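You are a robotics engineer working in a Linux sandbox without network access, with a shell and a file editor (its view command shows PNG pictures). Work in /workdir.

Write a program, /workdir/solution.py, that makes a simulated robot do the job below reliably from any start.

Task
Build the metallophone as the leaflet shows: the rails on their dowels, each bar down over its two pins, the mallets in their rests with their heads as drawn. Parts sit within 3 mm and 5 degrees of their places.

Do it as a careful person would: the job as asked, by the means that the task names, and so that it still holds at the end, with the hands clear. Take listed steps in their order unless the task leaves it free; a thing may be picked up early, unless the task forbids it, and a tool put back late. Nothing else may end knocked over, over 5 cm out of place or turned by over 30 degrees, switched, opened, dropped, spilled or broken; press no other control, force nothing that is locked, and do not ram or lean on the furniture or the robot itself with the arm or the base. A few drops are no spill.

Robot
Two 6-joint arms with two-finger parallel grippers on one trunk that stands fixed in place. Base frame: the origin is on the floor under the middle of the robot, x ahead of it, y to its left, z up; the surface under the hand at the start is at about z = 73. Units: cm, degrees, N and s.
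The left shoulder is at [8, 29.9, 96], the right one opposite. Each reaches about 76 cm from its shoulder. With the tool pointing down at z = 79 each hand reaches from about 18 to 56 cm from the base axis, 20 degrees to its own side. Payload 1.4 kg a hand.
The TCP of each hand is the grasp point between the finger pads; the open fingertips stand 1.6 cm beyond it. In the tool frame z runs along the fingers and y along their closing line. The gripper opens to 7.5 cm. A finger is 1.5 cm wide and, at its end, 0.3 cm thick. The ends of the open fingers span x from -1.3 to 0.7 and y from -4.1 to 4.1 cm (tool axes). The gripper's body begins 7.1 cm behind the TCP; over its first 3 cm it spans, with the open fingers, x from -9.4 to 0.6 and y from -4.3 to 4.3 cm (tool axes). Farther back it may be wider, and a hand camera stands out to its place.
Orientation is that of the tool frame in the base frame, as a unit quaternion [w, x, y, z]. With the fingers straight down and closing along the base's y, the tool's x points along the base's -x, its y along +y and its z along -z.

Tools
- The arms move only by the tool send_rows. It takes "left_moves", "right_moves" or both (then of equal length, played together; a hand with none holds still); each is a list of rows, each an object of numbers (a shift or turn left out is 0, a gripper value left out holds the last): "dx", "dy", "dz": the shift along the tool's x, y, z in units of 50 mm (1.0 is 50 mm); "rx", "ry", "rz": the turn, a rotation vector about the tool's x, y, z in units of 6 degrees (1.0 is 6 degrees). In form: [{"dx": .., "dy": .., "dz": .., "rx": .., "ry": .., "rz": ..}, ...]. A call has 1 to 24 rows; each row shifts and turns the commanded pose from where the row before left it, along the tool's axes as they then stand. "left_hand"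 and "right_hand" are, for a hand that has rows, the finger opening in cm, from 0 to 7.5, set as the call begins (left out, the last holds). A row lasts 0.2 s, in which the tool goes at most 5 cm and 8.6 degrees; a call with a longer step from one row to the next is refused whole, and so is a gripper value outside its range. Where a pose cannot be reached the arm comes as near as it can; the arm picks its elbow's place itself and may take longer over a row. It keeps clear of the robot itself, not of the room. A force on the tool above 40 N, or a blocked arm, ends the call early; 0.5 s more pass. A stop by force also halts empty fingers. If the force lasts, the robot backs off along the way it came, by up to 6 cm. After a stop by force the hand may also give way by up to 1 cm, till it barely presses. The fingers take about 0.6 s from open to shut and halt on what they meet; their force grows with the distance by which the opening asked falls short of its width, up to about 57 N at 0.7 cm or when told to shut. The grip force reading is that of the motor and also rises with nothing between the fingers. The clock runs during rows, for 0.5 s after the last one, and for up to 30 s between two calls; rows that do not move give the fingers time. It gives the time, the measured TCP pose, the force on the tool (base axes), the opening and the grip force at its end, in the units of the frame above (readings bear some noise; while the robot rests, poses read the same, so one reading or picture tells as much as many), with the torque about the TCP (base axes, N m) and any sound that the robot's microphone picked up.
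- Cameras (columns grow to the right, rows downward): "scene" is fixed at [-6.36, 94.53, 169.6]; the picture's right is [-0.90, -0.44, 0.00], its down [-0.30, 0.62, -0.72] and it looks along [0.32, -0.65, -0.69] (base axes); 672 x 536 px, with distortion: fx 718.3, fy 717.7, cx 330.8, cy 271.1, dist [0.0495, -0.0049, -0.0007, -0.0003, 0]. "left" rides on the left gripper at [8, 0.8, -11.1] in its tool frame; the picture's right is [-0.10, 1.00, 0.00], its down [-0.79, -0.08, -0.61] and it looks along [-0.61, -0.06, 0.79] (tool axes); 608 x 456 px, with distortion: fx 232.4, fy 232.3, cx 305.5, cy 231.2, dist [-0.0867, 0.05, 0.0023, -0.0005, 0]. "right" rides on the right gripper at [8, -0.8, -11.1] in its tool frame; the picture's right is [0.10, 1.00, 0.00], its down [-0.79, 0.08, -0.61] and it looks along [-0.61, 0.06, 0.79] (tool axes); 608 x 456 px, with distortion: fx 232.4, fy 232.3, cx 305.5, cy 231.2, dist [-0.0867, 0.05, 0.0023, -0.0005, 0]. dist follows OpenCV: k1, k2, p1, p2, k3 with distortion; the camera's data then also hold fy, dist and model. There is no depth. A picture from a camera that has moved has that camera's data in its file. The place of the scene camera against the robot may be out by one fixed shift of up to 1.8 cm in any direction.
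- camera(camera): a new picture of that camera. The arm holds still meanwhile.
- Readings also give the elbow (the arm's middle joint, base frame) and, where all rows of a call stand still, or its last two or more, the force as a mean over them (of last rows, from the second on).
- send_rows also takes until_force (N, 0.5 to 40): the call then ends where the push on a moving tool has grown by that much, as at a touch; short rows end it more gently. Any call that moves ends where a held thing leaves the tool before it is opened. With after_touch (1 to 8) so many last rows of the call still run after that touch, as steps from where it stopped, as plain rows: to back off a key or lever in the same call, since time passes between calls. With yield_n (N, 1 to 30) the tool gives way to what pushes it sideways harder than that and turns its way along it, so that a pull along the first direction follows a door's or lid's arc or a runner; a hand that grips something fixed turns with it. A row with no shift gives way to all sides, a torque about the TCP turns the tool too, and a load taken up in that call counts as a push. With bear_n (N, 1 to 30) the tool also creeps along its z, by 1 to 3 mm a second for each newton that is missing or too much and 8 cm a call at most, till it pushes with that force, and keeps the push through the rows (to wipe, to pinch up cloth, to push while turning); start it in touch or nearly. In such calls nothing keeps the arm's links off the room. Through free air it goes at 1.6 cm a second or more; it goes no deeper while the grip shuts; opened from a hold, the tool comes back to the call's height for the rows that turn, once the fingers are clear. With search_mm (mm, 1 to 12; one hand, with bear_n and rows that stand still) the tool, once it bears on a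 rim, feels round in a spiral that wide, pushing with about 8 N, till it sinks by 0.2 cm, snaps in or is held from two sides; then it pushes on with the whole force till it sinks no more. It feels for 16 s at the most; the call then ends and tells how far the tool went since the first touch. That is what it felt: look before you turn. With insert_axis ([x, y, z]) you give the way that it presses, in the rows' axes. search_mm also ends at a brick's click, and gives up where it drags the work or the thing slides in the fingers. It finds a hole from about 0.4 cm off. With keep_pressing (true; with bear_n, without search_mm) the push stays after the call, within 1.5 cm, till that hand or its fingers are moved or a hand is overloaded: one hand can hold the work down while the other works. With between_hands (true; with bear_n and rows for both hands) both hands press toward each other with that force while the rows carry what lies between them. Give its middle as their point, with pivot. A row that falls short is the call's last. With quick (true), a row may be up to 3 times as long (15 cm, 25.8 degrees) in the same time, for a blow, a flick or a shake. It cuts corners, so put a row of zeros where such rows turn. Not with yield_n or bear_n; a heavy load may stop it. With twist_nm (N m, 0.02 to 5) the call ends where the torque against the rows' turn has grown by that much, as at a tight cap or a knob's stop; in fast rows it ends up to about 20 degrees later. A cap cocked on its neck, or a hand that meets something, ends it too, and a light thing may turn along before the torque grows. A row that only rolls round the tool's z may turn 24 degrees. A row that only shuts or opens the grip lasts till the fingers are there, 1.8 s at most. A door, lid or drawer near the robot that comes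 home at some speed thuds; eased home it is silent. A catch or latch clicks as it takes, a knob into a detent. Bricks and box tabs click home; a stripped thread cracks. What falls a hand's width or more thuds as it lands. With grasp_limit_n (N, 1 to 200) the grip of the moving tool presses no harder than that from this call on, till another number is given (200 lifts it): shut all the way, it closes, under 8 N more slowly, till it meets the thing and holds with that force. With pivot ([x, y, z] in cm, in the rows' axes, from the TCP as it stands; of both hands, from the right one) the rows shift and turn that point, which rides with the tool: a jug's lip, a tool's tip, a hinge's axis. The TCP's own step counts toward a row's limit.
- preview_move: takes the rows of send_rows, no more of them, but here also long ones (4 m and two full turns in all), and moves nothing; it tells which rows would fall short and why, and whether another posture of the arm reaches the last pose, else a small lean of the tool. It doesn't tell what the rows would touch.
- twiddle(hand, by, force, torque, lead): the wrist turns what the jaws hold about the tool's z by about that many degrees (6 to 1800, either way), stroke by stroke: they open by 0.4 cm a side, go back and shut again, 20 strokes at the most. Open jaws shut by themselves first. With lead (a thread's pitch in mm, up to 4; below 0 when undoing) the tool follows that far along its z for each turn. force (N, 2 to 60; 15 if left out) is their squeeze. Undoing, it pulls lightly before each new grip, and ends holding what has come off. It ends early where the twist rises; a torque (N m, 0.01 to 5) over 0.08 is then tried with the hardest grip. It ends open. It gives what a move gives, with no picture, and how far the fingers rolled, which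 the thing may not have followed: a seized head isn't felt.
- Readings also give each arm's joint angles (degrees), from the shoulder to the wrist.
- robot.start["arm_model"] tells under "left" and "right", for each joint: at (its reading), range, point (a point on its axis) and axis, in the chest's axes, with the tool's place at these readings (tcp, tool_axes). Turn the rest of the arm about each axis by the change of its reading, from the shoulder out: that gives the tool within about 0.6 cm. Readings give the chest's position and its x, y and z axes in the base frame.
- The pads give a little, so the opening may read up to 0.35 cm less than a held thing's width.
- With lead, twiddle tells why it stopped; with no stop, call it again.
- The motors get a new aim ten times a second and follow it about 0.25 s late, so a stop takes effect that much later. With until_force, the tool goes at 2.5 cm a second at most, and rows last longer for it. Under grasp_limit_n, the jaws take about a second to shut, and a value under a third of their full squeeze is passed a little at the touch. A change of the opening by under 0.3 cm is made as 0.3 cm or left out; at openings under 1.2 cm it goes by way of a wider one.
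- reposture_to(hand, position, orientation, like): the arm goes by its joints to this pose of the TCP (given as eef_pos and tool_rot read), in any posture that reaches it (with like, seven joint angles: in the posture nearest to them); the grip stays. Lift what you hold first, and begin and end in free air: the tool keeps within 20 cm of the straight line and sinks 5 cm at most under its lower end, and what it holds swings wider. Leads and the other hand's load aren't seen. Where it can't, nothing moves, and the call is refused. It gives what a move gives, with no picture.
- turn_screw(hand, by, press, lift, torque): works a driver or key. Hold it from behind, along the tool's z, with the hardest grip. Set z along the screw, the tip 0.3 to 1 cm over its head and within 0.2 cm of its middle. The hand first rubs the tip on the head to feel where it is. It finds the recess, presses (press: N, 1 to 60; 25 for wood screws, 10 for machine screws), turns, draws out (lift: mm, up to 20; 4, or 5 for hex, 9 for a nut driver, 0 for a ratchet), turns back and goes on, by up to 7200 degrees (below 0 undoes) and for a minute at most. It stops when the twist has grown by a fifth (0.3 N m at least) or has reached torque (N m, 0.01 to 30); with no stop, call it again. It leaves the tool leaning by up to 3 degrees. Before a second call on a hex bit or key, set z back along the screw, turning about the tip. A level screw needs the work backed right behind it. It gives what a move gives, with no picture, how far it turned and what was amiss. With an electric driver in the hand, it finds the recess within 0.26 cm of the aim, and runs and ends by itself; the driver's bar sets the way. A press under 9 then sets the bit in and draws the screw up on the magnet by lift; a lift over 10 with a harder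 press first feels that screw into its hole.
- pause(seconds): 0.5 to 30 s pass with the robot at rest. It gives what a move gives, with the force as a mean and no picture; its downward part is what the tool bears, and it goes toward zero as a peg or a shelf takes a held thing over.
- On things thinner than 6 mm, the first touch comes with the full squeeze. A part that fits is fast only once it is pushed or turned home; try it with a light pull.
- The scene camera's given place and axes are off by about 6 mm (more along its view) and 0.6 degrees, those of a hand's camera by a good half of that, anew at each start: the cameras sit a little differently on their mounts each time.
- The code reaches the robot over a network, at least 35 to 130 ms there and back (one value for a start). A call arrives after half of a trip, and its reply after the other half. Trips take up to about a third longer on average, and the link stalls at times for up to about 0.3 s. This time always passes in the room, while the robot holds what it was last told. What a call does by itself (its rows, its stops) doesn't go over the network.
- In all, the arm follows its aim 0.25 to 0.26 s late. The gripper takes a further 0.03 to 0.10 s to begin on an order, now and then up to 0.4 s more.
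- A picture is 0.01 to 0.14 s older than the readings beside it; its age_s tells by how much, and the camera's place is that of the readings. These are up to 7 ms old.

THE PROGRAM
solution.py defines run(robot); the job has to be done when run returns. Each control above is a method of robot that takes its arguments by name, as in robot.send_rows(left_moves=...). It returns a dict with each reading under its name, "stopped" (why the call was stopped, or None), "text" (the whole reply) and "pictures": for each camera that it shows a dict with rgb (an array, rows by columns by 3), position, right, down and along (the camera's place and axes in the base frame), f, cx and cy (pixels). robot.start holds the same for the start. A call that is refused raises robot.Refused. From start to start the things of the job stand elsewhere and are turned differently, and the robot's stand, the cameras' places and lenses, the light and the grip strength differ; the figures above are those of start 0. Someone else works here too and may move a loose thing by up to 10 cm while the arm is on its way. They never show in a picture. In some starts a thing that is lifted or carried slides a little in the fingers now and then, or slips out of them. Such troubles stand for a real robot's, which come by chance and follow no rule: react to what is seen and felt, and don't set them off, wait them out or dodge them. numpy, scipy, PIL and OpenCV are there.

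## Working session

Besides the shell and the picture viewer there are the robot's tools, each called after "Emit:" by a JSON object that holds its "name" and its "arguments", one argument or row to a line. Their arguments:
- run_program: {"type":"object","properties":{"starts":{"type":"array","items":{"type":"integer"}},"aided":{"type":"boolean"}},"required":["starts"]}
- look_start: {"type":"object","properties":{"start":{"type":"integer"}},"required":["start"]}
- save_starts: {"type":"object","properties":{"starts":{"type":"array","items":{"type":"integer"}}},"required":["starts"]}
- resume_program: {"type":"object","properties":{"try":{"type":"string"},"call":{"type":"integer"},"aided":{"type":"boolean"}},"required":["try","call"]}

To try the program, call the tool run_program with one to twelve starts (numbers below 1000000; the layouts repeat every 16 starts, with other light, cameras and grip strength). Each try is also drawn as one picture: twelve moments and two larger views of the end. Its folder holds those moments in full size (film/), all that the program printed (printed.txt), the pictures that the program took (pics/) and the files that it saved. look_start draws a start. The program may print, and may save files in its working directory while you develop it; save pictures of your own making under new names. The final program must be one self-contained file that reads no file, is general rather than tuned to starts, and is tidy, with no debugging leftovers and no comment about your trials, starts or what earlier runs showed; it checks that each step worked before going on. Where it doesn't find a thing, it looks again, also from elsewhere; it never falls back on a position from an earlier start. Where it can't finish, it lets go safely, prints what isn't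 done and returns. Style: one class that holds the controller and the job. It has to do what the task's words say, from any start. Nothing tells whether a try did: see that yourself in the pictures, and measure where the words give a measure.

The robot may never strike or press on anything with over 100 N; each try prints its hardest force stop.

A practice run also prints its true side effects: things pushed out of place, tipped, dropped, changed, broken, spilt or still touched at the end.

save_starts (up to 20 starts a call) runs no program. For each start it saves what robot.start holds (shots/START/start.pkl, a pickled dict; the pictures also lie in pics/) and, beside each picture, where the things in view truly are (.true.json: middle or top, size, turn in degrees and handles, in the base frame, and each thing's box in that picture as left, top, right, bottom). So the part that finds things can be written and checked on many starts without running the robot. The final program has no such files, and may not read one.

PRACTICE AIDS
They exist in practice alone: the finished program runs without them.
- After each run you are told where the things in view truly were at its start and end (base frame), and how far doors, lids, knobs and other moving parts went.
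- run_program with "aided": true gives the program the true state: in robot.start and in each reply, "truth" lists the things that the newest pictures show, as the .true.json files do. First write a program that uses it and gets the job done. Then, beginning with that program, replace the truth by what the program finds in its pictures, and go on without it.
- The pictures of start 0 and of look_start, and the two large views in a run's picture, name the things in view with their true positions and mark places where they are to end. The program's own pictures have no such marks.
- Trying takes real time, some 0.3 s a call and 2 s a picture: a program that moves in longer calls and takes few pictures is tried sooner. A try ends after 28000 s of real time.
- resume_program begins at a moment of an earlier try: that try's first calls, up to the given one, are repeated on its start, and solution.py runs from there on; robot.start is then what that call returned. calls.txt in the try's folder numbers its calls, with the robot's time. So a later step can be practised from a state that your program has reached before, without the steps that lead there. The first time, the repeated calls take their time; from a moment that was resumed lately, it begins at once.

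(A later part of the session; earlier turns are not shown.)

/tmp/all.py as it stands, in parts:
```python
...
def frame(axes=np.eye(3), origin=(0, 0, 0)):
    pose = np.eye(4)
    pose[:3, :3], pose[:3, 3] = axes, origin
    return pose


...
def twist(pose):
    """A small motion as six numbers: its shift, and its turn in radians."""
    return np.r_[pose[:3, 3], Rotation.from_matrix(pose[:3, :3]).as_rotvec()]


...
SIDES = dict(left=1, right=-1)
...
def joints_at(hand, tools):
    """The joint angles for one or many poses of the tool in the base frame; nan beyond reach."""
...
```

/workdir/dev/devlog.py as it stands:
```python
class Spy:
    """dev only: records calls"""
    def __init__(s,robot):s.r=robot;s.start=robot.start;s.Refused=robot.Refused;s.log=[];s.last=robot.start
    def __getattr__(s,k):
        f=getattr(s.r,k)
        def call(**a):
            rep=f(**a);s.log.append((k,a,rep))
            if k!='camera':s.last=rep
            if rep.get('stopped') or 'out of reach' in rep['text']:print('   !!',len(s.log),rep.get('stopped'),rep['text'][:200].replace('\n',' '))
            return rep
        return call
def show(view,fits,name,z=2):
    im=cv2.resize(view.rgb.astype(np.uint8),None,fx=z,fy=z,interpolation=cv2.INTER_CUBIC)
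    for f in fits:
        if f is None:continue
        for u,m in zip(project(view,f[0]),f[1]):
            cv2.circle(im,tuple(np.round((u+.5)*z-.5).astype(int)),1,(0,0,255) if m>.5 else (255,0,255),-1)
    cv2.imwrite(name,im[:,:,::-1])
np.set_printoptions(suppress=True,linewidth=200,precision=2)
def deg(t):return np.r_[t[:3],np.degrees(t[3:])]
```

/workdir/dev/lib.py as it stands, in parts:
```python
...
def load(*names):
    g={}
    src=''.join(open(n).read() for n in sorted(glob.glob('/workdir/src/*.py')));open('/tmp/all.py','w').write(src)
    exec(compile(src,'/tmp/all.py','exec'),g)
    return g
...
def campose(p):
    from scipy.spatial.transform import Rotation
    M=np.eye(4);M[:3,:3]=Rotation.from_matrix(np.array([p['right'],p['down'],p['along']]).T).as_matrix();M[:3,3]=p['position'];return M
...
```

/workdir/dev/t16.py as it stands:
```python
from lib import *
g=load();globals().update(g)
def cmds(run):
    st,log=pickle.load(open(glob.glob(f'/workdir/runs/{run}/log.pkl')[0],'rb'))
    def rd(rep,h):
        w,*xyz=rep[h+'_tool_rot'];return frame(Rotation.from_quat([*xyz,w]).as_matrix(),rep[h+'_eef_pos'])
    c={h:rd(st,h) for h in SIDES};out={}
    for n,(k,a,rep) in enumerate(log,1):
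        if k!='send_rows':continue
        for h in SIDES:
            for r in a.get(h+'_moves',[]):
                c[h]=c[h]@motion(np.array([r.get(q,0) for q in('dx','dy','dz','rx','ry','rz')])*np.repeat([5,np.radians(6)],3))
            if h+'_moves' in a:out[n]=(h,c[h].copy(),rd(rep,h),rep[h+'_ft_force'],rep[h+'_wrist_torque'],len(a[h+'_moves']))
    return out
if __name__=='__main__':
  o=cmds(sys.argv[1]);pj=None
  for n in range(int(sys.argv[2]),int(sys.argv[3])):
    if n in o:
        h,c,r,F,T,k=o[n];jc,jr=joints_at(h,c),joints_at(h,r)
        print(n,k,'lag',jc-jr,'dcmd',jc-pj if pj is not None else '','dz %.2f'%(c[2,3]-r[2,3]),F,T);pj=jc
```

View /workdir/v/a.png

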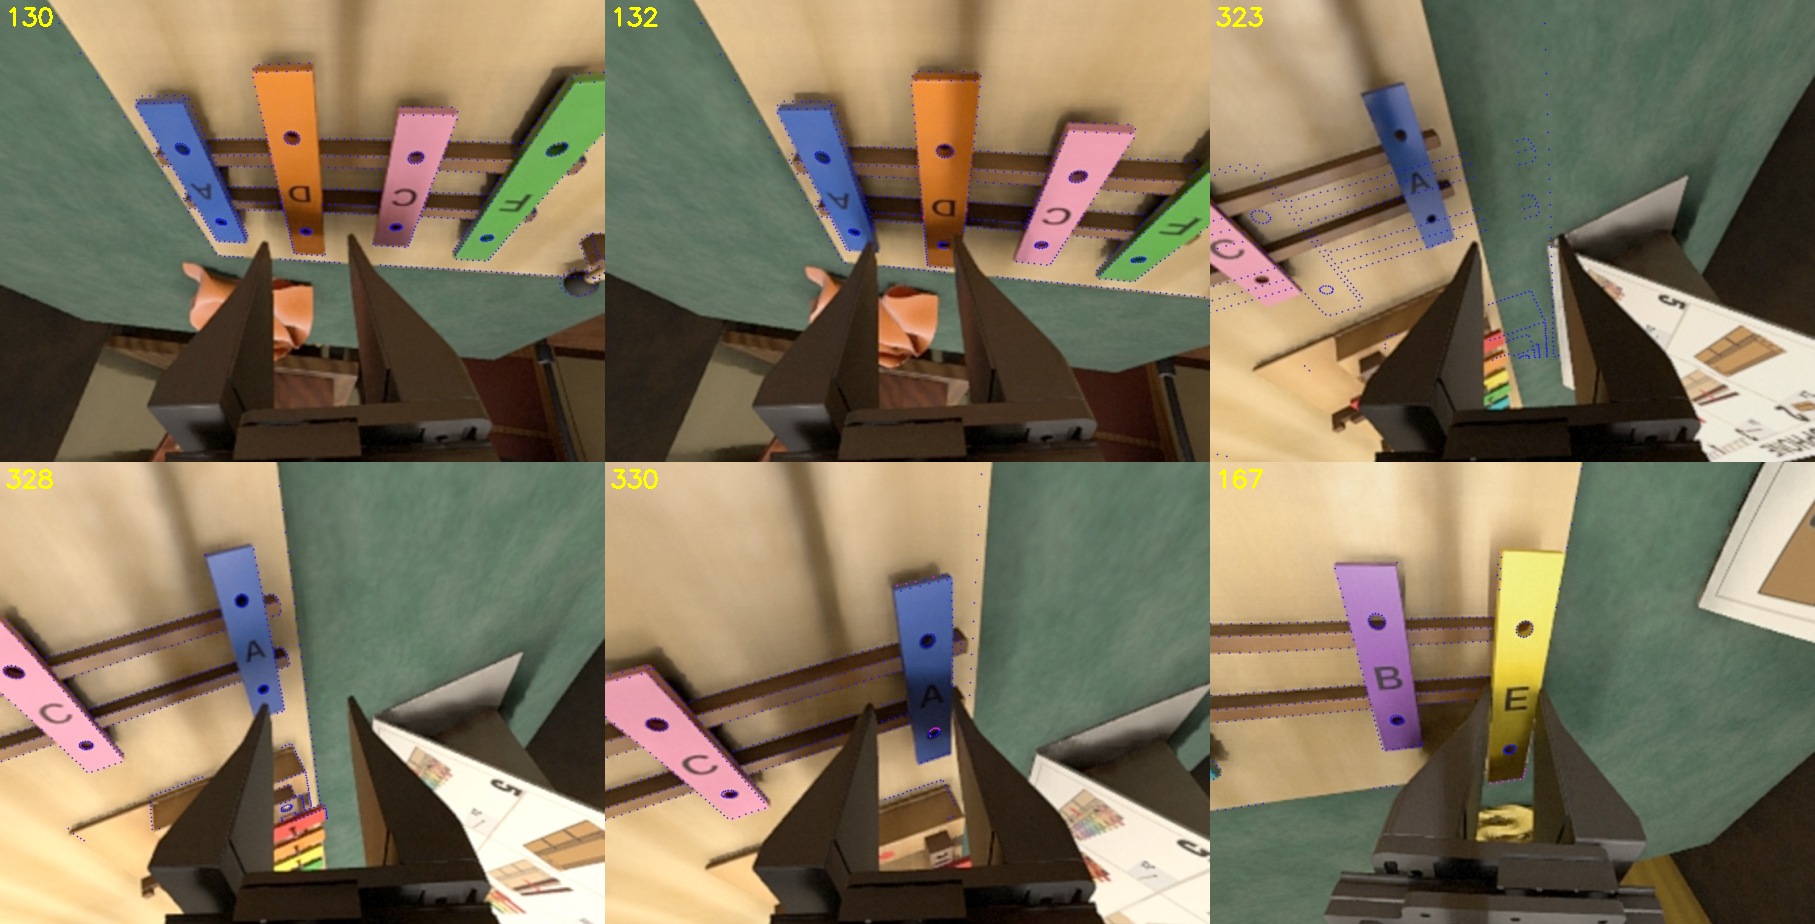

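```bash
cd /workdir/dev && cat > t18.py <<'E'
from lib import *
from t16 import cmds
g=load();globals().update(g)
run=sys.argv[1]
st,log=pickle.load(open(f'/workdir/runs/{run}/log.pkl','rb'))
def rd(rep,h):
    w,*xyz=rep[h+'_tool_rot'];return frame(Rotation.from_quat([*xyz,w]).as_matrix(),rep[h+'_eef_pos'])
M={h:inv(rd(st,h))@campose(st['pictures'][h]) for h in SIDES}
o=cmds(run);last=st
for n,(k,a,rep) in enumerate(log,1):
    if k=='camera':
        h=a['camera'];p=rep['pictures'][h];T=campose(p)@inv(M[h]);d=twist(inv(rd(last,h))@T)
        if norm(d[:3])>float(sys.argv[2]):
            print(n,h,'moved %.2f cm %.2f deg'%(norm(d[:3]),np.degrees(norm(d[3:]))),joints_at(h,rd(last,h)).round(0),joints_at(h,T)-joints_at(h,rd(last,h)),'rows',o[n-1][5] if n-1 in o else '',p.get('age_s'))
    else:last=rep
print(log[0][2].keys(),p.keys())
E
python3 t18.py 017_start18 0.06; python3 t18.py 017_start21 0.06|head -20;python3 t18.py 017_start23 0.06|head; python3 t16.py 017_start18 318 332 | cut -c1-120
```

```text
43 left moved 0.06 cm 0.13 deg [-26.  60.  56.  41.  14. -20.] [ 0.03  0.12 -0.31  0.27  0.07 -0.04] rows 2 0.073
57 left moved 0.16 cm 0.28 deg [-24.  66.  41.  39.  14. -12.] [ 0.02  0.24 -0.25  0.27  0.    0.05] rows 22 0.069
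87 right moved 0.13 cm 0.17 deg [  8.  55.  61.  61.  10. -81.] [ 0.2   0.01  0.01 -0.1  -0.17  0.17] rows 24 0.102
89 right moved 0.13 cm 0.20 deg [  8.  58.  63.  58.  10. -81.] [ 0.2  -0.07  0.11 -0.17 -0.18  0.25] rows 7 0.084
94 right moved 0.15 cm 0.15 deg [  9.  58.  62.  59.   9. -81.] [ 0.2   0.07 -0.15 -0.01 -0.12  0.28] rows 8 0.088
97 right moved 0.11 cm 0.12 deg [ 32.  38.  96.  45. -10.  92.] [ 0.02 -0.16  0.3  -0.08  0.05  0.12] rows 12 0.075
102 right moved 0.13 cm 0.14 deg [ 32.  40.  96.  44. -11.  93.] [ 0.11 -0.05  0.14  0.06  0.05  0.13] rows 7 0.079
137 left moved 0.06 cm 0.12 deg [ -2.  70.  39.  67.  26. -86.] [ 0.06  0.29 -0.55  0.26 -0.1  -0.01] rows 7 0.087
160 right moved 0.23 cm 0.09 deg [ 3. 72. 31. 62. -6. 93.] [ 0.06 -1.44  2.92 -1.48  0.07  0.06] rows 3 0.094
162 right moved 0.20 cm 0.09 deg [ 3. 75. 32. 58. -6. 93.] [ 0.05 -1.44  2.99 -1.63 -0.03  0.02] rows 7 0.096
167 right moved 0.18 cm 0.09 deg [ 3. 75. 30. 60. -6. 93.] [ 0.09 -1.4   2.84 -1.5  -0.08  0.06] rows 8 0.073
172 right moved 0.07 cm 0.14 deg [ 7. 60. 35. 65. -3.  7.] [ 0.07 -0.45  0.9  -0.48 -0.15  0.03] rows 21 0.093
174 right moved 0.13 cm 0.24 deg [  6.  69.  36.  58.  13. -86.] [ 0.21 -0.12  0.26 -0.26 -0.29  0.18] rows 22 0.077
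176 right moved 0.18 cm 0.18 deg [  6.  71.  39.  54.  13. -85.] [ 0.16 -0.22  0.7  -0.45 -0.2   0.21] rows 7 0.089
181 right moved 0.13 cm 0.11 deg [  6.  71.  39.  55.  13. -86.] [ 0.15 -0.23  0.46 -0.37 -0.08  0.15] rows 8 0.076
197 right moved 0.16 cm 0.05 deg [ 32.  39.  96.  45. -10.  93.] [ 0.12 -0.22  0.38 -0.11  0.04  0.11] rows 18 0.087
202 right moved 0.14 cm 0.06 deg [ 32.  40.  96.  44. -10.  93.] [ 0.09 -0.21  0.38 -0.17  0.05  0.06] rows 7 0.078
229 left moved 0.08 cm 0.24 deg [ -7.  46.  80.  57.  35. -92.] [ 0.17  0.11 -0.22  0.14 -0.18  0.04] rows 23 0.072
231 left moved 0.08 cm 0.15 deg [ -6.  49.  82.  54.  35. -92.] [ 0.11  0.1  -0.09 -0.08 -0.12  0.05] rows 7 0.067
236 left moved 0.08 cm 0.13 deg [ -6.  48.  82.  55.  36. -92.] [ 0.1   0.02 -0.1  -0.06 -0.08  0.09] rows 8 0.068
242 left moved 0.10 cm 0.19 deg [-26.  65.  44.  42.  13. -17.] [ 0.09  0.08 -0.22  0.14  0.03 -0.1 ] rows 7 0.089
248 left moved 0.06 cm 0.05 deg [-26.  65.  46.  39.  14. -17.] [ 0.05  0.14 -0.24  0.1   0.01  0.  ] rows 6 0.094
250 left moved 0.15 cm 0.28 deg [-26.  66.  46.  39.  14. -17.] [ 0.13  0.15 -0.3   0.17  0.06 -0.14] rows 4 0.082
252 left moved 0.10 cm 0.26 deg [-26.  67.  46.  39.  14. -17.] [ 0.09  0.04 -0.16  0.11  0.06 -0.16] rows 2 0.071
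254 left moved 0.07 cm 0.19 deg [-26.  66.  47.  38.  14. -17.] [ 0.06  0.2  -0.48  0.35  0.02 -0.13] rows 2 0.096
282 left moved 0.09 cm 0.14 deg [-27.  65.  48.  37.  15. -17.] [ 0.08  0.08 -0.13  0.08  0.05 -0.04] rows 3 0.071
286 left moved 0.06 cm 0.09 deg [-27.  64.  50.  35.  15. -17.] [-0.07 -0.01 -0.01  0.09  0.05 -0.01] rows 3 0.068
294 right moved 0.06 cm 0.20 deg [  0.  54.  66.  71.  35. -89.] [ 0.07 -0.14  0.32 -0.44 -0.08  0.21] rows 22 0.1
296 right moved 0.10 cm 0.12 deg [  0.  57.  67.  68.  34. -90.] [ 0.13 -0.08  0.26 -0.34 -0.06  0.26] rows 7 0.091
301 right moved 0.08 cm 0.10 deg [  0.  57.  66.  69.  34. -89.] [ 0.1  -0.05  0.11 -0.23 -0.02  0.16] rows 8 0.082
304 right moved 0.12 cm 0.11 deg [30. 71. 33. 41. -8. 32.] [ 0.04 -0.51  0.97 -0.36 -0.05 -0.01] rows 5 0.073
306 right moved 0.07 cm 0.11 deg [31. 70. 35. 38. -8. 32.] [ 0.01 -0.24  0.49 -0.17 -0.06  0.07] rows 7 0.095
308 right moved 0.10 cm 0.13 deg [31. 69. 38. 36. -8. 33.] [ 0.04 -0.41  0.71 -0.25 -0.11 -0.05] rows 7 0.069
310 right moved 0.12 cm 0.10 deg [31. 69. 38. 36. -8. 33.] [ 0.03 -0.4   0.88 -0.43  0.03 -0.04] rows 7 0.087
312 right moved 0.10 cm 0.15 deg [31. 69. 38. 36. -8. 33.] [ 0.06 -0.3   0.57 -0.17 -0.13 -0.01] rows 7 0.088
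314 right moved 0.09 cm 0.14 deg [31. 69. 39. 34. -8. 32.] [ 0.07 -0.19  0.42 -0.13 -0.13  0.13] rows 6 0.08
316 right moved 0.12 cm 0.02 deg [31. 70. 40. 33. -8. 33.] [ 0.02 -0.5   1.06 -0.54 -0.02  0.02] rows 4 0.075
319 right moved 0.10 cm 0.06 deg [31. 69. 33. 40. -8. 33.] [ 0.03 -0.59  1.16 -0.56 -0.03 -0.04] rows 7 0.078
323 left moved 0.42 cm 0.98 deg [  1.  76.  25.  65. -11.  96.] [ 0.03 -0.56  0.86 -1.28  0.07 -0.02] rows 24 0.089
330 left moved 0.26 cm 0.19 deg [  1.  77.  28.  61. -11.  96.] [ 0.18 -0.95  2.25 -1.3  -0.01 -0.01] rows 7 0.089
343 left moved 0.06 cm 0.20 deg [-59.  58.  63.  41.  12.  41.] [-0.02 -0.08  0.26 -0.2   0.2  -0.08] rows 14 0.077
348 left moved 0.10 cm 0.15 deg [-59.  58.  64.  42.  13.  41.] [ 0.08 -0.13  0.21 -0.12  0.08 -0.03] rows 7 0.082
352 right moved 0.10 cm 0.10 deg [ 17.  23. 121.  25.  28. -69.] [ 0.2  -0.04  0.04 -0.18 -0.12  0.24] rows 23 0.091
354 right moved 0.09 cm 0.18 deg [ 17.  27. 123.  20.  28. -69.] [ 0.17  0.08  0.01 -0.26 -0.2   0.19] rows 7 0.086
359 right moved 0.08 cm 0.17 deg [ 18.  27. 122.  21.  28. -69.] [ 0.16 -0.04  0.06 -0.25 -0.14  0.26] rows 8 0.07
362 right moved 0.15 cm 0.18 deg [ 32.  60.  46.  46. -15.  29.] [ 0.05 -0.16  0.43 -0.07 -0.03  0.06] rows 2 0.098
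364 right moved 0.12 cm 0.09 deg [ 32.  61.  47.  44. -16.  29.] [ 0.11 -0.27  0.53 -0.2  -0.13  0.1 ] rows 7 0.085
366 right moved 0.11 cm 0.08 deg [ 32.  62.  49.  42. -16.  29.] [ 0.09 -0.12  0.2   0.02 -0.03  0.09] rows 7 0.093
368 right moved 0.10 cm 0.09 deg [ 32.  62.  48.  43. -16.  29.] [ 0.08 -0.39  0.8  -0.45 -0.1   0.08] rows 7 0.094
370 right moved 0.10 cm 0.05 deg [ 32.  62.  50.  41. -16.  29.] [ 0.08 -0.23  0.43 -0.15 -0.07  0.09] rows 6 0.086
372 right moved 0.10 cm 0.08 deg [ 32.  62.  50.  40. -16.  29.] [ 0.1  -0.23  0.46 -0.2  -0.12  0.09] rows 2 0.081
374 right moved 0.10 cm 0.09 deg [ 32.  63.  50.  41. -16.  29.] [ 0.07 -0.27  0.53 -0.23 -0.08  0.14] rows 2 0.086
376 right moved 0.07 cm 0.15 deg [ 32.  63.  49.  41. -16.  30.] [ 0.   -0.31  0.63 -0.38 -0.13 -0.02] rows 2 0.092
378 right moved 0.09 cm 0.13 deg [ 32.  63.  50.  40. -16.  29.] [ 0.07 -0.2   0.39 -0.1  -0.14  0.09] rows 2 0.09
380 right moved 0.12 cm 0.09 deg [ 32.  62.  51.  40. -16.  29.] [ 0.07 -0.25  0.45 -0.11 -0.06  0.12] rows 2 0.079
383 right moved 0.12 cm 0.05 deg [ 32.  61.  45.  46. -16.  29.] [ 0.07 -0.38  0.64 -0.21 -0.06  0.03] rows 7 0.076
386 right moved 0.06 cm 0.09 deg [  1.  68.  36.  70.  29. -88.] [ 0.09 -0.27  0.56 -0.4  -0.07  0.09] rows 3 0.077
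388 right moved 0.08 cm 0.15 deg [  1.  71.  38.  67.  30. -89.] [ 0.14 -0.07  0.16 -0.21 -0.16  0.17] rows 7 0.075
393 right moved 0.07 cm 0.10 deg [  1.  72.  34.  69.  29. -89.] [ 0.08 -0.17  0.32 -0.23 -0.02  0.02] rows 8 0.089
396 right moved 0.12 cm 0.07 deg [ 28.  70.  30.  54. -16.  24.] [ 0.07 -0.56  1.13 -0.49 -0.07  0.07] rows 4 0.087
398 right moved 0.11 cm 0.18 deg [ 27.  70.  32.  52. -16.  24.] [ 0.13 -0.11  0.26 -0.03 -0.19  0.06] rows 7 0.102
400 right moved 0.16 cm 0.12 deg [ 28.  69.  34.  50. -16.  24.] [ 0.18 -0.04 -0.04  0.21 -0.14  0.12] rows 7 0.086
402 right moved 0.10 cm 0.08 deg [ 28.  70.  33.  49. -16.  24.] [ 0.07 -0.55  1.14 -0.57 -0.11  0.08] rows 6 0.094
404 right moved 0.09 cm 0.12 deg [ 28.  71.  33.  48. -16.  24.] [ 0.07 -0.46  0.88 -0.39 -0.16  0.08] rows 21 0.091
406 right moved 0.08 cm 0.12 deg [ 28.  72.  26.  55. -16.  24.] [ 0.09 -0.49  0.99 -0.46 -0.15  0.03] rows 7 0.079
408 right moved 0.08 cm 0.11 deg [ 28.  69.  32.  51. -16.  24.] [ 0.09 -0.34  0.65 -0.29 -0.15  0.12] rows 7 0.1
410 right moved 0.08 cm 0.05 deg [ 28.  69.  36.  48. -16.  24.] [ 0.07 -0.22  0.4  -0.12 -0.07  0.07] rows 7 0.098
412 right moved 0.10 cm 0.10 deg [ 28.  68.  38.  46. -16.  24.] [ 0.09 -0.38  0.75 -0.33 -0.14  0.09] rows 6 0.082
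414 right moved 0.09 cm 0.14 deg [ 28.  68.  39.  45. -16.  24.] [ 0.1  -0.27  0.54 -0.22 -0.17  0.04] rows 4 0.071
416 right moved 0.10 cm 0.08 deg [ 28.  68.  41.  43. -16.  24.] [ 0.1  -0.22  0.4  -0.1  -0.11  0.1 ] rows 3 0.076
419 right moved 0.10 cm 0.04 deg [ 28.  67.  36.  49. -16.  24.] [ 0.04 -0.58  1.1  -0.53 -0.05  0.02] rows 7 0.093
424 left moved 0.06 cm 0.18 deg [  1.  62.  53.  68. -11.  96.] [ 0.04 -0.28  0.57 -0.44  0.08 -0.01] rows 7 0.094
432 left moved 0.07 cm 0.17 deg [-50.  62.  51.  62.  -7.  45.] [-0.01 -0.27  0.52 -0.3   0.14 -0.1 ] rows 5 0.069
442 right moved 0.08 cm 0.18 deg [ 29.  27. 116.  20.  25. -57.] [ 0.17  0.1  -0.14 -0.   -0.23  0.13] rows 22 0.074
444 right moved 0.09 cm 0.17 deg [ 29.  30. 118.  15.  26. -57.] [ 0.21  0.05 -0.08 -0.05 -0.23  0.18] rows 7 0.085
449 right moved 0.10 cm 0.23 deg [ 29.  30. 117.  17.  26. -56.] [ 0.23  0.01 -0.01 -0.18 -0.28  0.28] rows 8 0.089
452 right moved 0.12 cm 0.07 deg [ 23.  59.  50.  42. -11.  21.] [ 0.06 -0.32  0.5  -0.13 -0.01  0.  ] rows 1 0.094
454 right moved 0.12 cm 0.12 deg [ 23.  60.  51.  41. -11.  21.] [ 0.08 -0.26  0.48 -0.13 -0.13  0.13] rows 7 0.085
456 right moved 0.25 cm 0.26 deg [ 23.  60.  52.  39. -11.  22.] [ 0.26 -0.32  0.6  -0.31 -0.09 -0.03] rows 7 0.1
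458 right moved 0.13 cm 0.16 deg [ 23.  60.  52.  39. -12.  21.] [ 0.12 -0.28  0.47 -0.12 -0.21  0.08] rows 7 0.101
460 right moved 0.10 cm 0.16 deg [ 23.  60.  52.  39. -12.  21.] [ 0.09 -0.12  0.17  0.09 -0.14  0.13] rows 7 0.092
462 right moved 0.20 cm 0.27 deg [ 23.  60.  53.  38. -11.  21.] [-0.13 -0.22  0.19  0.03 -0.14  0.07] rows 7 0.073
464 right moved 0.11 cm 0.12 deg [ 23.  60.  54.  37. -11.  21.] [ 0.09 -0.27  0.49 -0.17 -0.15  0.12] rows 6 0.088
466 right moved 0.11 cm 0.09 deg [ 23.  61.  54.  36. -12.  21.] [ 0.04 -0.24  0.45 -0.14 -0.06  0.02] rows 4 0.097
468 right moved 0.10 cm 0.06 deg [ 23.  61.  55.  35. -12.  21.] [ 0.07 -0.23  0.43 -0.15 -0.08  0.1 ] rows 2 0.095
470 right moved 0.09 cm 0.08 deg [ 23.  61.  55.  35. -12.  21.] [ 0.05 -0.22  0.45 -0.2   0.   -0.03] rows 2 0.094
472 right moved 0.09 cm 0.10 deg [ 23.  61.  55.  35. -11.  21.] [ 0.06 -0.24  0.48 -0.22 -0.13  0.07] rows 2 0.083
475 right moved 0.10 cm 0.09 deg [ 23.  59.  51.  41. -11.  21.] [ 0.06 -0.38  0.76 -0.41 -0.11  0.03] rows 7 0.083
480 left moved 0.06 cm 0.14 deg [  9.  34. 107.  46. -20. 105.] [ 0.09 -0.06  0.11 -0.16  0.02  0.01] rows 7 0.069
493 left moved 0.14 cm 0.18 deg [-25.  69.  41.  64. -18.  68.] [ 0.11 -0.38  0.8  -0.51  0.07 -0.02] rows 7 0.069
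497 left moved 0.07 cm 0.16 deg [-25.  70.  42.  63. -19.  68.] [ 0.02 -0.38  0.77 -0.47  0.13  0.01] rows 5 0.079
499 left moved 0.07 cm 0.22 deg [-25.  70.  41.  63. -19.  68.] [ 0.   -0.49  0.97 -0.63  0.17 -0.02] rows 2 0.078
505 right moved 0.10 cm 0.16 deg [  1.  26. 113.  40.  24. -89.] [ 0.22 -0.11  0.15 -0.24 -0.13  0.32] rows 22 0.101
507 right moved 0.09 cm 0.12 deg [  1.  29. 115.  34.  24. -88.] [ 0.2   0.01 -0.02 -0.07 -0.12  0.26] rows 7 0.096
512 right moved 0.10 cm 0.20 deg [  1.  29. 114.  36.  25. -88.] [ 0.19 -0.09  0.25 -0.44 -0.07  0.31] rows 7 0.077
514 right moved 0.08 cm 0.17 deg [ 33.  61.  52.  51.  21. -53.] [ 0.12  0.12 -0.21  0.02 -0.19  0.08] rows 21 0.089
516 right moved 0.07 cm 0.13 deg [ 34.  62.  55.  48.  21. -53.] [ 0.09  0.11 -0.2   0.05 -0.12  0.01] rows 7 0.091
518 right moved 0.08 cm 0.06 deg [ 34.  62.  55.  46.  21. -52.] [ 0.1   0.1  -0.18  0.04 -0.08  0.07] rows 7 0.079
520 right moved 0.07 cm 0.22 deg [ 34.  62.  56.  46.  21. -52.] [ 0.11  0.06 -0.08 -0.09 -0.21  0.03] rows 6 0.09
522 right moved 0.10 cm 0.22 deg [ 34.  62.  56.  45.  21. -52.] [ 0.11  0.22 -0.31  0.02 -0.24  0.19] rows 4 0.088
524 right moved 0.06 cm 0.25 deg [ 34.  63.  56.  45.  21. -52.] [ 0.14  0.04 -0.04 -0.07 -0.29  0.19] rows 3 0.094
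526 right moved 0.13 cm 0.17 deg [ 34.  62.  56.  45.  21. -52.] [ 0.18  0.2  -0.33  0.16 -0.18  0.09] rows 2 0.082
528 right moved 0.11 cm 0.15 deg [ 34.  63.  56.  45.  21. -52.] [ 0.11  0.24 -0.48  0.19 -0.16  0.04] rows 2 0.084
530 right moved 0.09 cm 0.22 deg [ 34.  63.  55.  46.  21. -52.] [ 0.13  0.03 -0.01 -0.17 -0.24  0.16] rows 2 0.08
532 right moved 0.09 cm 0.09 deg [ 34.  63.  56.  45.  21. -52.] [ 0.1   0.16 -0.27  0.07 -0.11  0.07] rows 2 0.095
535 right moved 0.09 cm 0.11 deg [ 33.  63.  53.  49.  21. -52.] [ 0.07  0.17 -0.22 -0.01 -0.09  0.01] rows 7 0.082
538 right moved 0.09 cm 0.14 deg [ 34.  60.  51.  53.  21. -52.] [ 0.11  0.22 -0.36  0.11 -0.16  0.15] rows 4 0.092
540 right moved 0.08 cm 0.09 deg [ 34.  61.  54.  49.  20. -52.] [ 0.09  0.14 -0.25  0.05 -0.1   0.14] rows 7 0.097
545 right moved 0.08 cm 0.08 deg [ 34.  61.  54.  50.  20. -53.] [ 0.08  0.16 -0.28  0.06 -0.1   0.08] rows 8 0.097
547 right moved 0.08 cm 0.09 deg [ 34.  61.  52.  50.  20. -53.] [ 0.07  0.17 -0.28  0.08 -0.09  0.02] rows 4 0.096
549 right moved 0.12 cm 0.14 deg [ 34.  62.  54.  48.  21. -52.] [ 0.12  0.32 -0.52  0.18 -0.17  0.07] rows 7 0.077
551 right moved 0.06 cm 0.14 deg [ 34.  62.  55.  46.  21. -52.] [ 0.08  0.2  -0.41  0.23 -0.15  0.02] rows 7 0.091
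553 right moved 0.09 cm 0.12 deg [ 34.  62.  56.  46.  21. -52.] [ 0.09  0.25 -0.42  0.17 -0.14  0.04] rows 5 0.093
555 right moved 0.06 cm 0.13 deg [ 34.  62.  56.  45.  21. -52.] [ 0.09  0.11 -0.22  0.08 -0.16  0.11] rows 4 0.098
557 right moved 0.09 cm 0.12 deg [ 34.  63.  56.  45.  21. -52.] [ 0.1   0.23 -0.39  0.15 -0.14  0.1 ] rows 3 0.076
559 right moved 0.09 cm 0.12 deg [ 34.  63.  56.  45.  21. -52.] [ 0.1   0.24 -0.42  0.18 -0.14  0.11] rows 2 0.095
561 right moved 0.10 cm 0.21 deg [ 34.  63.  56.  45.  21. -52.] [ 0.12  0.19 -0.3   0.02 -0.24  0.18] rows 2 0.094
563 right moved 0.10 cm 0.26 deg [ 34.  63.  56.  45.  21. -52.] [ 0.14  0.12 -0.24 -0.02 -0.27  0.26] rows 2 0.102
566 right moved 0.10 cm 0.12 deg [ 34.  62.  53.  49.  21. -52.] [ 0.13  0.16 -0.26  0.07 -0.15  0.17] rows 7 0.082
576 right moved 0.11 cm 0.09 deg [ 33.  44.  62.  47. -16.  30.] [ 0.09 -0.13  0.15  0.08 -0.08  0.15] rows 21 0.076
dict_keys(['stopped', 'text', 'clock', 'left_eef_pos', 'left_tool_rot', 'left_ft_force', 'left_wrist_torque', 'left_width', 'left_gripper_force', 'left_joint angles', 'left_elbow', 'right_eef_pos', 'right_tool_rot', 'right_ft_force', 'right_wrist_torque', 'right_width', 'right_gripper_force', 'right_joint angles', 'right_elbow', "left joints allow a turn about the tool's z of", 'chest position', 'chest axes', 'pictures']) dict_keys(['position', 'right', 'down', 'along', 'f', 'cx', 'cy', 'fy', 'dist', 'model', 'age_s', 'rgb'])
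11 right moved 0.07 cm 0.06 deg [  7.  19. 101.  60.   0.   8.] [-0.06 -0.   -0.1   0.09 -0.04 -0.02] rows 11 0.107
17 right moved 0.06 cm 0.07 deg [ 33.  25. 121.  13. -12.  28.] [-0.04 -0.09  0.2  -0.17 -0.04 -0.04] rows 7 0.118
24 right moved 0.06 cm 0.07 deg [21. 58. 50. 49. -8. 20.] [ 0.02 -0.19  0.38 -0.16 -0.07  0.03] rows 17 0.095
28 right moved 0.08 cm 0.07 deg [21. 59. 52. 46. -8. 20.] [-0.02 -0.26  0.51 -0.26 -0.01  0.04] rows 7 0.107
36 right moved 0.07 cm 0.05 deg [21. 60. 54. 43. -8. 20.] [-0.02 -0.15  0.35 -0.21 -0.04 -0.01] rows 2 0.107
39 right moved 0.07 cm 0.12 deg [21. 59. 49. 49. -8. 20.] [-0.03 -0.06  0.14  0.01 -0.04  0.04] rows 7 0.098
67 right moved 0.06 cm 0.09 deg [21. 63. 44. 65. -1. 16.] [-0.05 -0.02 -0.03  0.09 -0.03  0.01] rows 7 0.106
73 right moved 0.06 cm 0.19 deg [22. 64. 40. 69. -1. 17.] [-0.03 -0.39  0.72 -0.41 -0.1   0.12] rows 8 0.101
77 right moved 0.06 cm 0.11 deg [21. 62. 45. 64. -1. 17.] [-0.01 -0.15  0.29 -0.11 -0.1   0.01] rows 7 0.104
81 right moved 0.07 cm 0.13 deg [21. 63. 46. 63. -1. 17.] [ 0.   -0.25  0.44 -0.21 -0.13 -0.02] rows 6 0.099
89 right moved 0.19 cm 0.15 deg [ -18.   58.   57.   80.   28. -112.] [ 0.1   0.57 -1.05  0.42 -0.12  0.16] rows 5 0.118
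91 right moved 0.19 cm 0.13 deg [ -18.   61.   58.   77.   28. -112.] [ 0.05  0.67 -1.16  0.52 -0.1   0.06] rows 7 0.101
96 right moved 0.19 cm 0.16 deg [ -18.   62.   56.   79.   28. -112.] [ 0.04  0.52 -0.93  0.32 -0.13  0.09] rows 8 0.111
99 right moved 0.06 cm 0.12 deg [ 35.  63.  43.  47. -11.  30.] [-0.02 -0.33  0.75 -0.48  0.05  0.07] rows 9 0.122
101 right moved 0.08 cm 0.05 deg [ 35.  64.  44.  44. -12.  30.] [-0.04 -0.27  0.54 -0.26  0.04 -0.07] rows 7 0.119
103 right moved 0.06 cm 0.13 deg [ 35.  64.  44.  44. -12.  30.] [ 0.03 -0.29  0.6  -0.32 -0.12  0.09] rows 7 0.115
105 right moved 0.09 cm 0.06 deg [ 35.  65.  43.  45. -13.  30.] [-0.03 -0.28  0.62 -0.31  0.05  0.01] rows 7 0.107
107 right moved 0.07 cm 0.05 deg [ 35.  65.  42.  45. -13.  29.] [-0.   -0.26  0.6  -0.35 -0.    0.05] rows 7 0.124
109 right moved 0.07 cm 0.06 deg [ 35.  65.  45.  43. -13.  30.] [ 0.02 -0.24  0.55 -0.32 -0.05 -0.02] rows 6 0.118
111 right moved 0.06 cm 0.08 deg [ 35.  66.  44.  43. -13.  30.] [ 0.03 -0.28  0.61 -0.37 -0.06 -0.03] rows 3 0.121
6 left moved 0.06 cm 0.18 deg [-43.  14. 106.  58.  -0. -44.] [-0.05 -0.09 -0.02  0.   -0.04  0.09] rows 10 0.025
44 right moved 0.06 cm 0.07 deg [ 31.  17. 128.  43.   6.  29.] [-0.06 -0.01 -0.1   0.12 -0.08 -0.07] rows 7 0.023
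73 right moved 0.16 cm 0.07 deg [ -11.   28.  109.   49.   19. -104.] [-0.    0.33 -0.44  0.11  0.05  0.05] rows 3 0.025
75 right moved 0.17 cm 0.14 deg [ -11.   31.  111.   45.   19. -102.] [ 0.    0.46 -0.6   0.28 -0.03 -0.05] rows 7 0.045
80 right moved 0.23 cm 0.12 deg [ -10.   31.  110.   46.   19. -102.] [-0.    0.47 -0.62  0.14  0.01  0.12] rows 8 0.034
83 right moved 0.10 cm 0.10 deg [ 44.  60.  45.  57. -11.  41.] [ 0.09 -0.29  0.69 -0.41 -0.12  0.07] rows 10 0.039
85 right moved 0.07 cm 0.06 deg [ 44.  60.  48.  54. -11.  42.] [ 0.06  0.1  -0.07  0.02 -0.04  0.03] rows 7 0.032
89 right moved 0.06 cm 0.10 deg [ 44.  61.  49.  53. -11.  42.] [ 0.04 -0.12  0.35 -0.25 -0.11  0.03] rows 7 0.035
100 right moved 0.06 cm 0.08 deg [ 44.  62.  43.  57. -11.  42.] [-0.02 -0.16  0.42 -0.25 -0.03  0.06] rows 7 0.046
104 left moved 0.08 cm 0.12 deg [  -9.   36.   95.   50.    8. -100.] [-0.04  0.21 -0.26  0.13 -0.1  -0.02] rows 4 0.02
318 7 lag [ -9.45 -70.62 106.34 -11.26  28.42 -81.52] dcmd  dz -0.48 [-1.2, -1.5, 0.3] [0.01, -0.02, 0.02]
320 24 lag [  2.49    nan    nan    nan  -3.53 -74.03] dcmd [-44.64    nan    nan    nan -20.16 -51.23] dz 13.76 [0.3, -
321 1 lag [  2.49    nan    nan    nan  -3.53 -74.03] dcmd [ 0. nan nan nan  0.  0.] dz 13.76 [0.0, 0.0, -0.8] [-0.02, 0
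322 24 lag [ 0.24 -1.3   2.62 -2.8  -0.37  0.67] dcmd [ 24.18    nan    nan    nan -11.86 196.74] dz 0.17 [2.1, -0.2, 0.
324 3 lag [ 0.23  0.51 -0.81  0.65 -0.35  0.53] dcmd [-0.04 -5.11 -0.22  4.24 -0.07 -0.35] dz -0.12 [-5.2, 0.2, -0.1] [0
325 20 lag [ 0.43 -0.45  0.3  -0.58  0.03 -0.01] dcmd [  0.91 -27.05  43.06 -26.81  10.45 -89.7 ] dz 0.30 [1.6, -0.1, 0.
327 21 lag [ 0.38 -1.93  4.66 -2.78 -0.6   0.51] dcmd [ -0.73  32.03 -42.65  22.38  -9.97  89.27] dz -0.34 [2.9, 0.0, 0.
329 7 lag [ 0.46  0.03  0.39  0.21 -0.08  0.4 ] dcmd [ 0.44  3.16  0.02 -0.98 -0.29  0.78] dz -0.26 [5.1, -0.5, -1.3] [-
331 3 lag [ 0.29  0.86 -1.96  1.13 -0.07  0.45] dcmd [ -0.16 -12.06   9.31  -1.23  -0.13  -0.19] dz 0.13 [-4.9, -0.2, -1
```

```bash
cd /workdir && ls && wc -l src/*.py && cat mk.sh && cat src/a_geometry.py src/b_kit.py
```

```text
dev
mk.sh
pics
runs
shots
solution.py
src
start0
v
   67 src/a_geometry.py
  122 src/b_kit.py
  284 src/c_pictures.py
  198 src/d_arms.py
  452 src/e_control.py
  341 src/f_job.py
 1464 total
cd /workdir; cat src/*.py dev/devlog.py dev/trace.py $1 > solution.py
"""Builds the metallophone: rails on the dowels, bars over the pins, mallets in their rests.

Poses are 4 x 4 matrices, lengths are in cm. Things are kept in the frame of the work board
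(x away from the robot, y to its left, z = 0 on its top). Each picture of a hand camera is
matched with a model of the kit. That tells where the hand truly is, where the parts lie and
how a part sits in the fingers, and the moves are corrected by it.
"""
import itertools
from types import SimpleNamespace

import cv2
import numpy as np
from numpy.linalg import inv, norm
from scipy.spatial.transform import Rotation


# ---------------------------------------------------------------- geometry

def frame(axes=np.eye(3), origin=(0, 0, 0)):
    pose = np.eye(4)
    pose[:3, :3], pose[:3, 3] = axes, origin
    return pose


def turn(x=0, y=0, z=0):
    """The turn by a rotation vector in degrees."""
    return frame(cv2.Rodrigues(np.radians([x, y, z]))[0])


def shift(x=0, y=0, z=0):
    return frame(origin=(x, y, z))


def level(x, y, z, yaw=0):
    return shift(x, y, z) @ turn(z=yaw)


def heading(pose):
    return np.degrees(np.arctan2(pose[1, 0], pose[0, 0]))


def apply(pose, points):
    return np.asarray(points) @ pose[:3, :3].T + pose[:3, 3]


def twist(pose):
    """A small motion as six numbers: its shift, and its turn in radians."""
    return np.r_[pose[:3, 3], Rotation.from_matrix(pose[:3, :3]).as_rotvec()]


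def motion(six):
    return frame(cv2.Rodrigues(np.array(six[3:], float))[0], six[:3])


def spread(cm, degrees):
    """The covariance of a twist with these standard deviations."""
    return np.diag(np.r_[np.ones(3) * cm, np.ones(3) * np.radians(degrees)] ** 2)


def unit(vectors):
    return vectors / (norm(vectors, axis=-1, keepdims=True) + 1e-12)


def grid(*axes):
    return np.array(list(itertools.product(*axes)), float)


# ---------------------------------------------------------------- the kit

TABLE, BOARD, WOOD, DARK = (62, 85, 62), (190, 158, 107), (204, 156, 97), (125, 95, 68)
FELT, SHAFT, HEAD = (151, 65, 55), (225, 190, 120), (40, 38, 36)
BAR_COLOURS = dict(red=(218, 73, 57), orange=(239, 133, 42), yellow=(247, 215, 56),
                   green=(110, 180, 90), teal=(65, 178, 166), blue=(67, 100, 181),
                   purple=(155, 92, 172), pink=(253, 164, 182))
PIN_PITCH, PIN_TOP, FELT_TOP, RAIL_TOP, BAR_TOP = 3.854, 2.9, 1.58, 1.36, 0.49
BOX_TOP, RAIL_SEAT, DOWEL_TOP, RACK_TOP, SHAFT_RADIUS = 3.24, 3.37, 4.6, 1.2, 0.29
DOWELS = np.array([[[3.22 + side * 2.49, -15.81], [3.22 + side * 3.87, 15.81]] for side in (1, -1)])
RESTS = ((-5.0, 0, 2.21, 90), (-7.8, 0, 2.21, -90))     # a mallet's middle, and the way that its head points


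def make_thing(name, kind, blocks=(), discs=(), rods=(), balls=(), **more):
    """A thing of blocks (x0, x1, y0, y1, z0, z1, colour), discs (middle, radius) on its tops,
    rods (end, end, radius) and balls (middle, radius, colour), with points along its edges."""
    bounds = np.sort(np.array([b[:6] for b in blocks], float).reshape(-1, 3, 2))
    points, along = [np.zeros((0, 3))], [np.zeros((0, 3))]
    for block, axis in itertools.product(bounds, range(3)):
        length = np.ptp(block[axis])
        count = int(np.clip(length / 0.35, 1, 80))
        stations = list(block)
        stations[axis] = block[axis, 0] + length * (np.arange(count) + 0.5) / count
        points.append(grid(*stations))
        along.append(np.tile(np.eye(3)[axis], (4 * count, 1)))
    solids = list(bounds)
    solids += [np.c_[np.minimum(a, b) - r * (np.equal(a, b)), np.maximum(a, b) + r * np.equal(a, b)]
               for a, b, r in rods]
    solids += [np.c_[np.subtract(c, 0.9 * r), np.add(c, 0.9 * r)] for c, r, _ in balls]
    return SimpleNamespace(name=name, kind=kind, pose=None, bounds=bounds, solids=np.array(solids),
                           colours=np.array([b[6] for b in blocks], float), discs=discs, rods=rods,
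                           balls=balls, points=np.vstack(points), along=np.vstack(along),
                           seated=False, merit=0, moves=0, missed=[], **more)


def make_board():
    blocks = [(-17, 17, -39, 39, -0.9, 0, BOARD)]
    for side in (1, -1):
        for y in (26.7, 30.3):
            blocks.append((-4.47, 15.77, side * y - 0.37, side * y + 0.37, 0, RACK_TOP, DARK))
        for y in (22.52, 33.55):
            span = (side * y - 0.47, side * y + 0.47)
            blocks += [(-12.65, -9.55, *span, 0, 1.13, DARK), (-12.65, -11.45, *span, 1.13, 1.85, DARK),
                       (-10.75, -9.55, *span, 1.13, 1.85, DARK)]
    return make_thing('work board', 'board', blocks)


def make_box():
    blocks = [(-9.4, -2.97, -17.5, 17.5, 0, 0.3, WOOD), (-2.97, 9.4, -17.5, 17.5, 0, 0.75, WOOD)]
    blocks += [(x, x + 0.71, -14.38, 14.38, 0.75, BOX_TOP, WOOD) for x in (-2.97, 8.69)]
    for side in (1, -1):
        span = (side * 6 - 0.48, side * 6 + 0.48)
        blocks += [(-2.97, 9.4, side * 14.38, side * 17.5, 0.75, BOX_TOP, WOOD),
                   (-9.17, -2.97, *span, 0.3, 1.92, DARK)]
        blocks += [(*x, *span, 1.92, 2.61, DARK) for x in ((-9.17, -8.29), (-7.32, -5.48), (-4.51, -2.97))]
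    return make_thing('sound box', 'box', blocks,
                      discs=[((3.25, y, BOX_TOP), 0.59) for y in (-15.9, 15.9)],
                      rods=[((x, y, BOX_TOP), (x, y, DOWEL_TOP), 0.365) for x, y in DOWELS.reshape(4, 2)])


def make_rail(name):
    pins = (np.arange(8) - 3.5) * PIN_PITCH
    return make_thing(name, 'rail', [(-16.8, 16.8, -0.9, 0.9, 0, RAIL_TOP, DARK),
                                     (-14.8, 14.8, -0.6, 0.6, RAIL_TOP, FELT_TOP, FELT)],
                      discs=[((x, 0, RAIL_TOP), 0.45) for x in (-15.81, 15.81)],
                      rods=[((x, 0, FELT_TOP), (x, 0, PIN_TOP), 0.17) for x in pins],
                      half=16.8, bearing=15.81, travel=DOWEL_TOP - RAIL_SEAT, width=PIN_PITCH + 0.34, play=0.05,
                      patch=(14.8, 0.6, FELT_TOP, FELT))


def make_bar(index, name):
    half = (13.49 - 0.572 * index) / 2
    return make_thing(name + ' bar', 'bar', [(-half, half, -1.1, 1.1, 0, BAR_TOP, BAR_COLOURS[name])],
                      discs=[((side * 0.554 * half, 0, BAR_TOP), 0.325) for side in (1, -1)],
                      half=half, bearing=0.554 * half, travel=PIN_TOP - FELT_TOP, width=2.2, play=0.08,
                      station=(3.5 - index) * PIN_PITCH, letter='CDEFGABC'[index],
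                      patch=(half, 1.1, BAR_TOP, BAR_COLOURS[name]))


def make_mallet(name):
    return make_thing(name, 'mallet', rods=[((-10, 0, 0), (8.1, 0, 0), SHAFT_RADIUS)],
                      balls=[((9.05, 0, 0), 0.94, HEAD)], half=10, bearing=6, travel=0.7,
                      width=2 * SHAFT_RADIUS, play=0.08)


def ground(points, things):
    """The height of the highest face of these things, or of the table, under each point."""
    height = np.full(len(points), -0.9)
    for thing in things:
        if len(thing.bounds) and thing.pose[2, 2] > 0.8:
            local = apply(inv(thing.pose), np.c_[points[:, :2], np.full(len(points), thing.pose[2, 3])])
            over = (np.abs(local[:, None, :2] - thing.bounds[:, :2].mean(2))
                    < np.ptp(thing.bounds[:, :2], axis=2) / 2).all(2)
            local[:, 2] = np.where(over, thing.bounds[:, 2, 1], -99).max(1)
            height = np.maximum(height, apply(thing.pose, local)[:, 2])
    return height


def lying(part, x, y, yaw, things):
    """The pose in which a part comes to rest on these things, with its middle over (x, y)."""
    stations = np.linspace(0.1 - part.half, part.half - 0.1, int(7 * part.half))
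    mallet = part.kind == 'mallet'
    points = apply(level(x, y, 0, yaw), grid(stations, [0] if mallet else [-0.6, 0, 0.6], [0]))
    needed = ground(points, things).reshape(len(stations), -1).max(1)
    if mallet:
        needed += np.sqrt(np.maximum(0.94 ** 2 - (stations - 9.05) ** 2, SHAFT_RADIUS ** 2))
    slopes = np.linspace(-0.6, 0.6, 241)
    middles = (needed - slopes[:, None] * stations).max(1)
    best = (middles + slopes * 3 * mallet + 0.05 * np.abs(slopes)).argmin()
    return level(x, y, middles[best], yaw) @ turn(y=-np.degrees(np.arctan(slopes[best])))


def bearings(part, pose):
    """The two points at which a part is borne in its place: its holes, or where it meets the rests."""
    return apply(pose, [(part.bearing, 0, 0), (-part.bearing, 0, 0)])


def spanning(start, end):
    """The level pose midway between two points, with its x toward the second."""
    return level(*(start + end) / 2, np.degrees(np.arctan2(end[1] - start[1], end[0] - start[0])))
```

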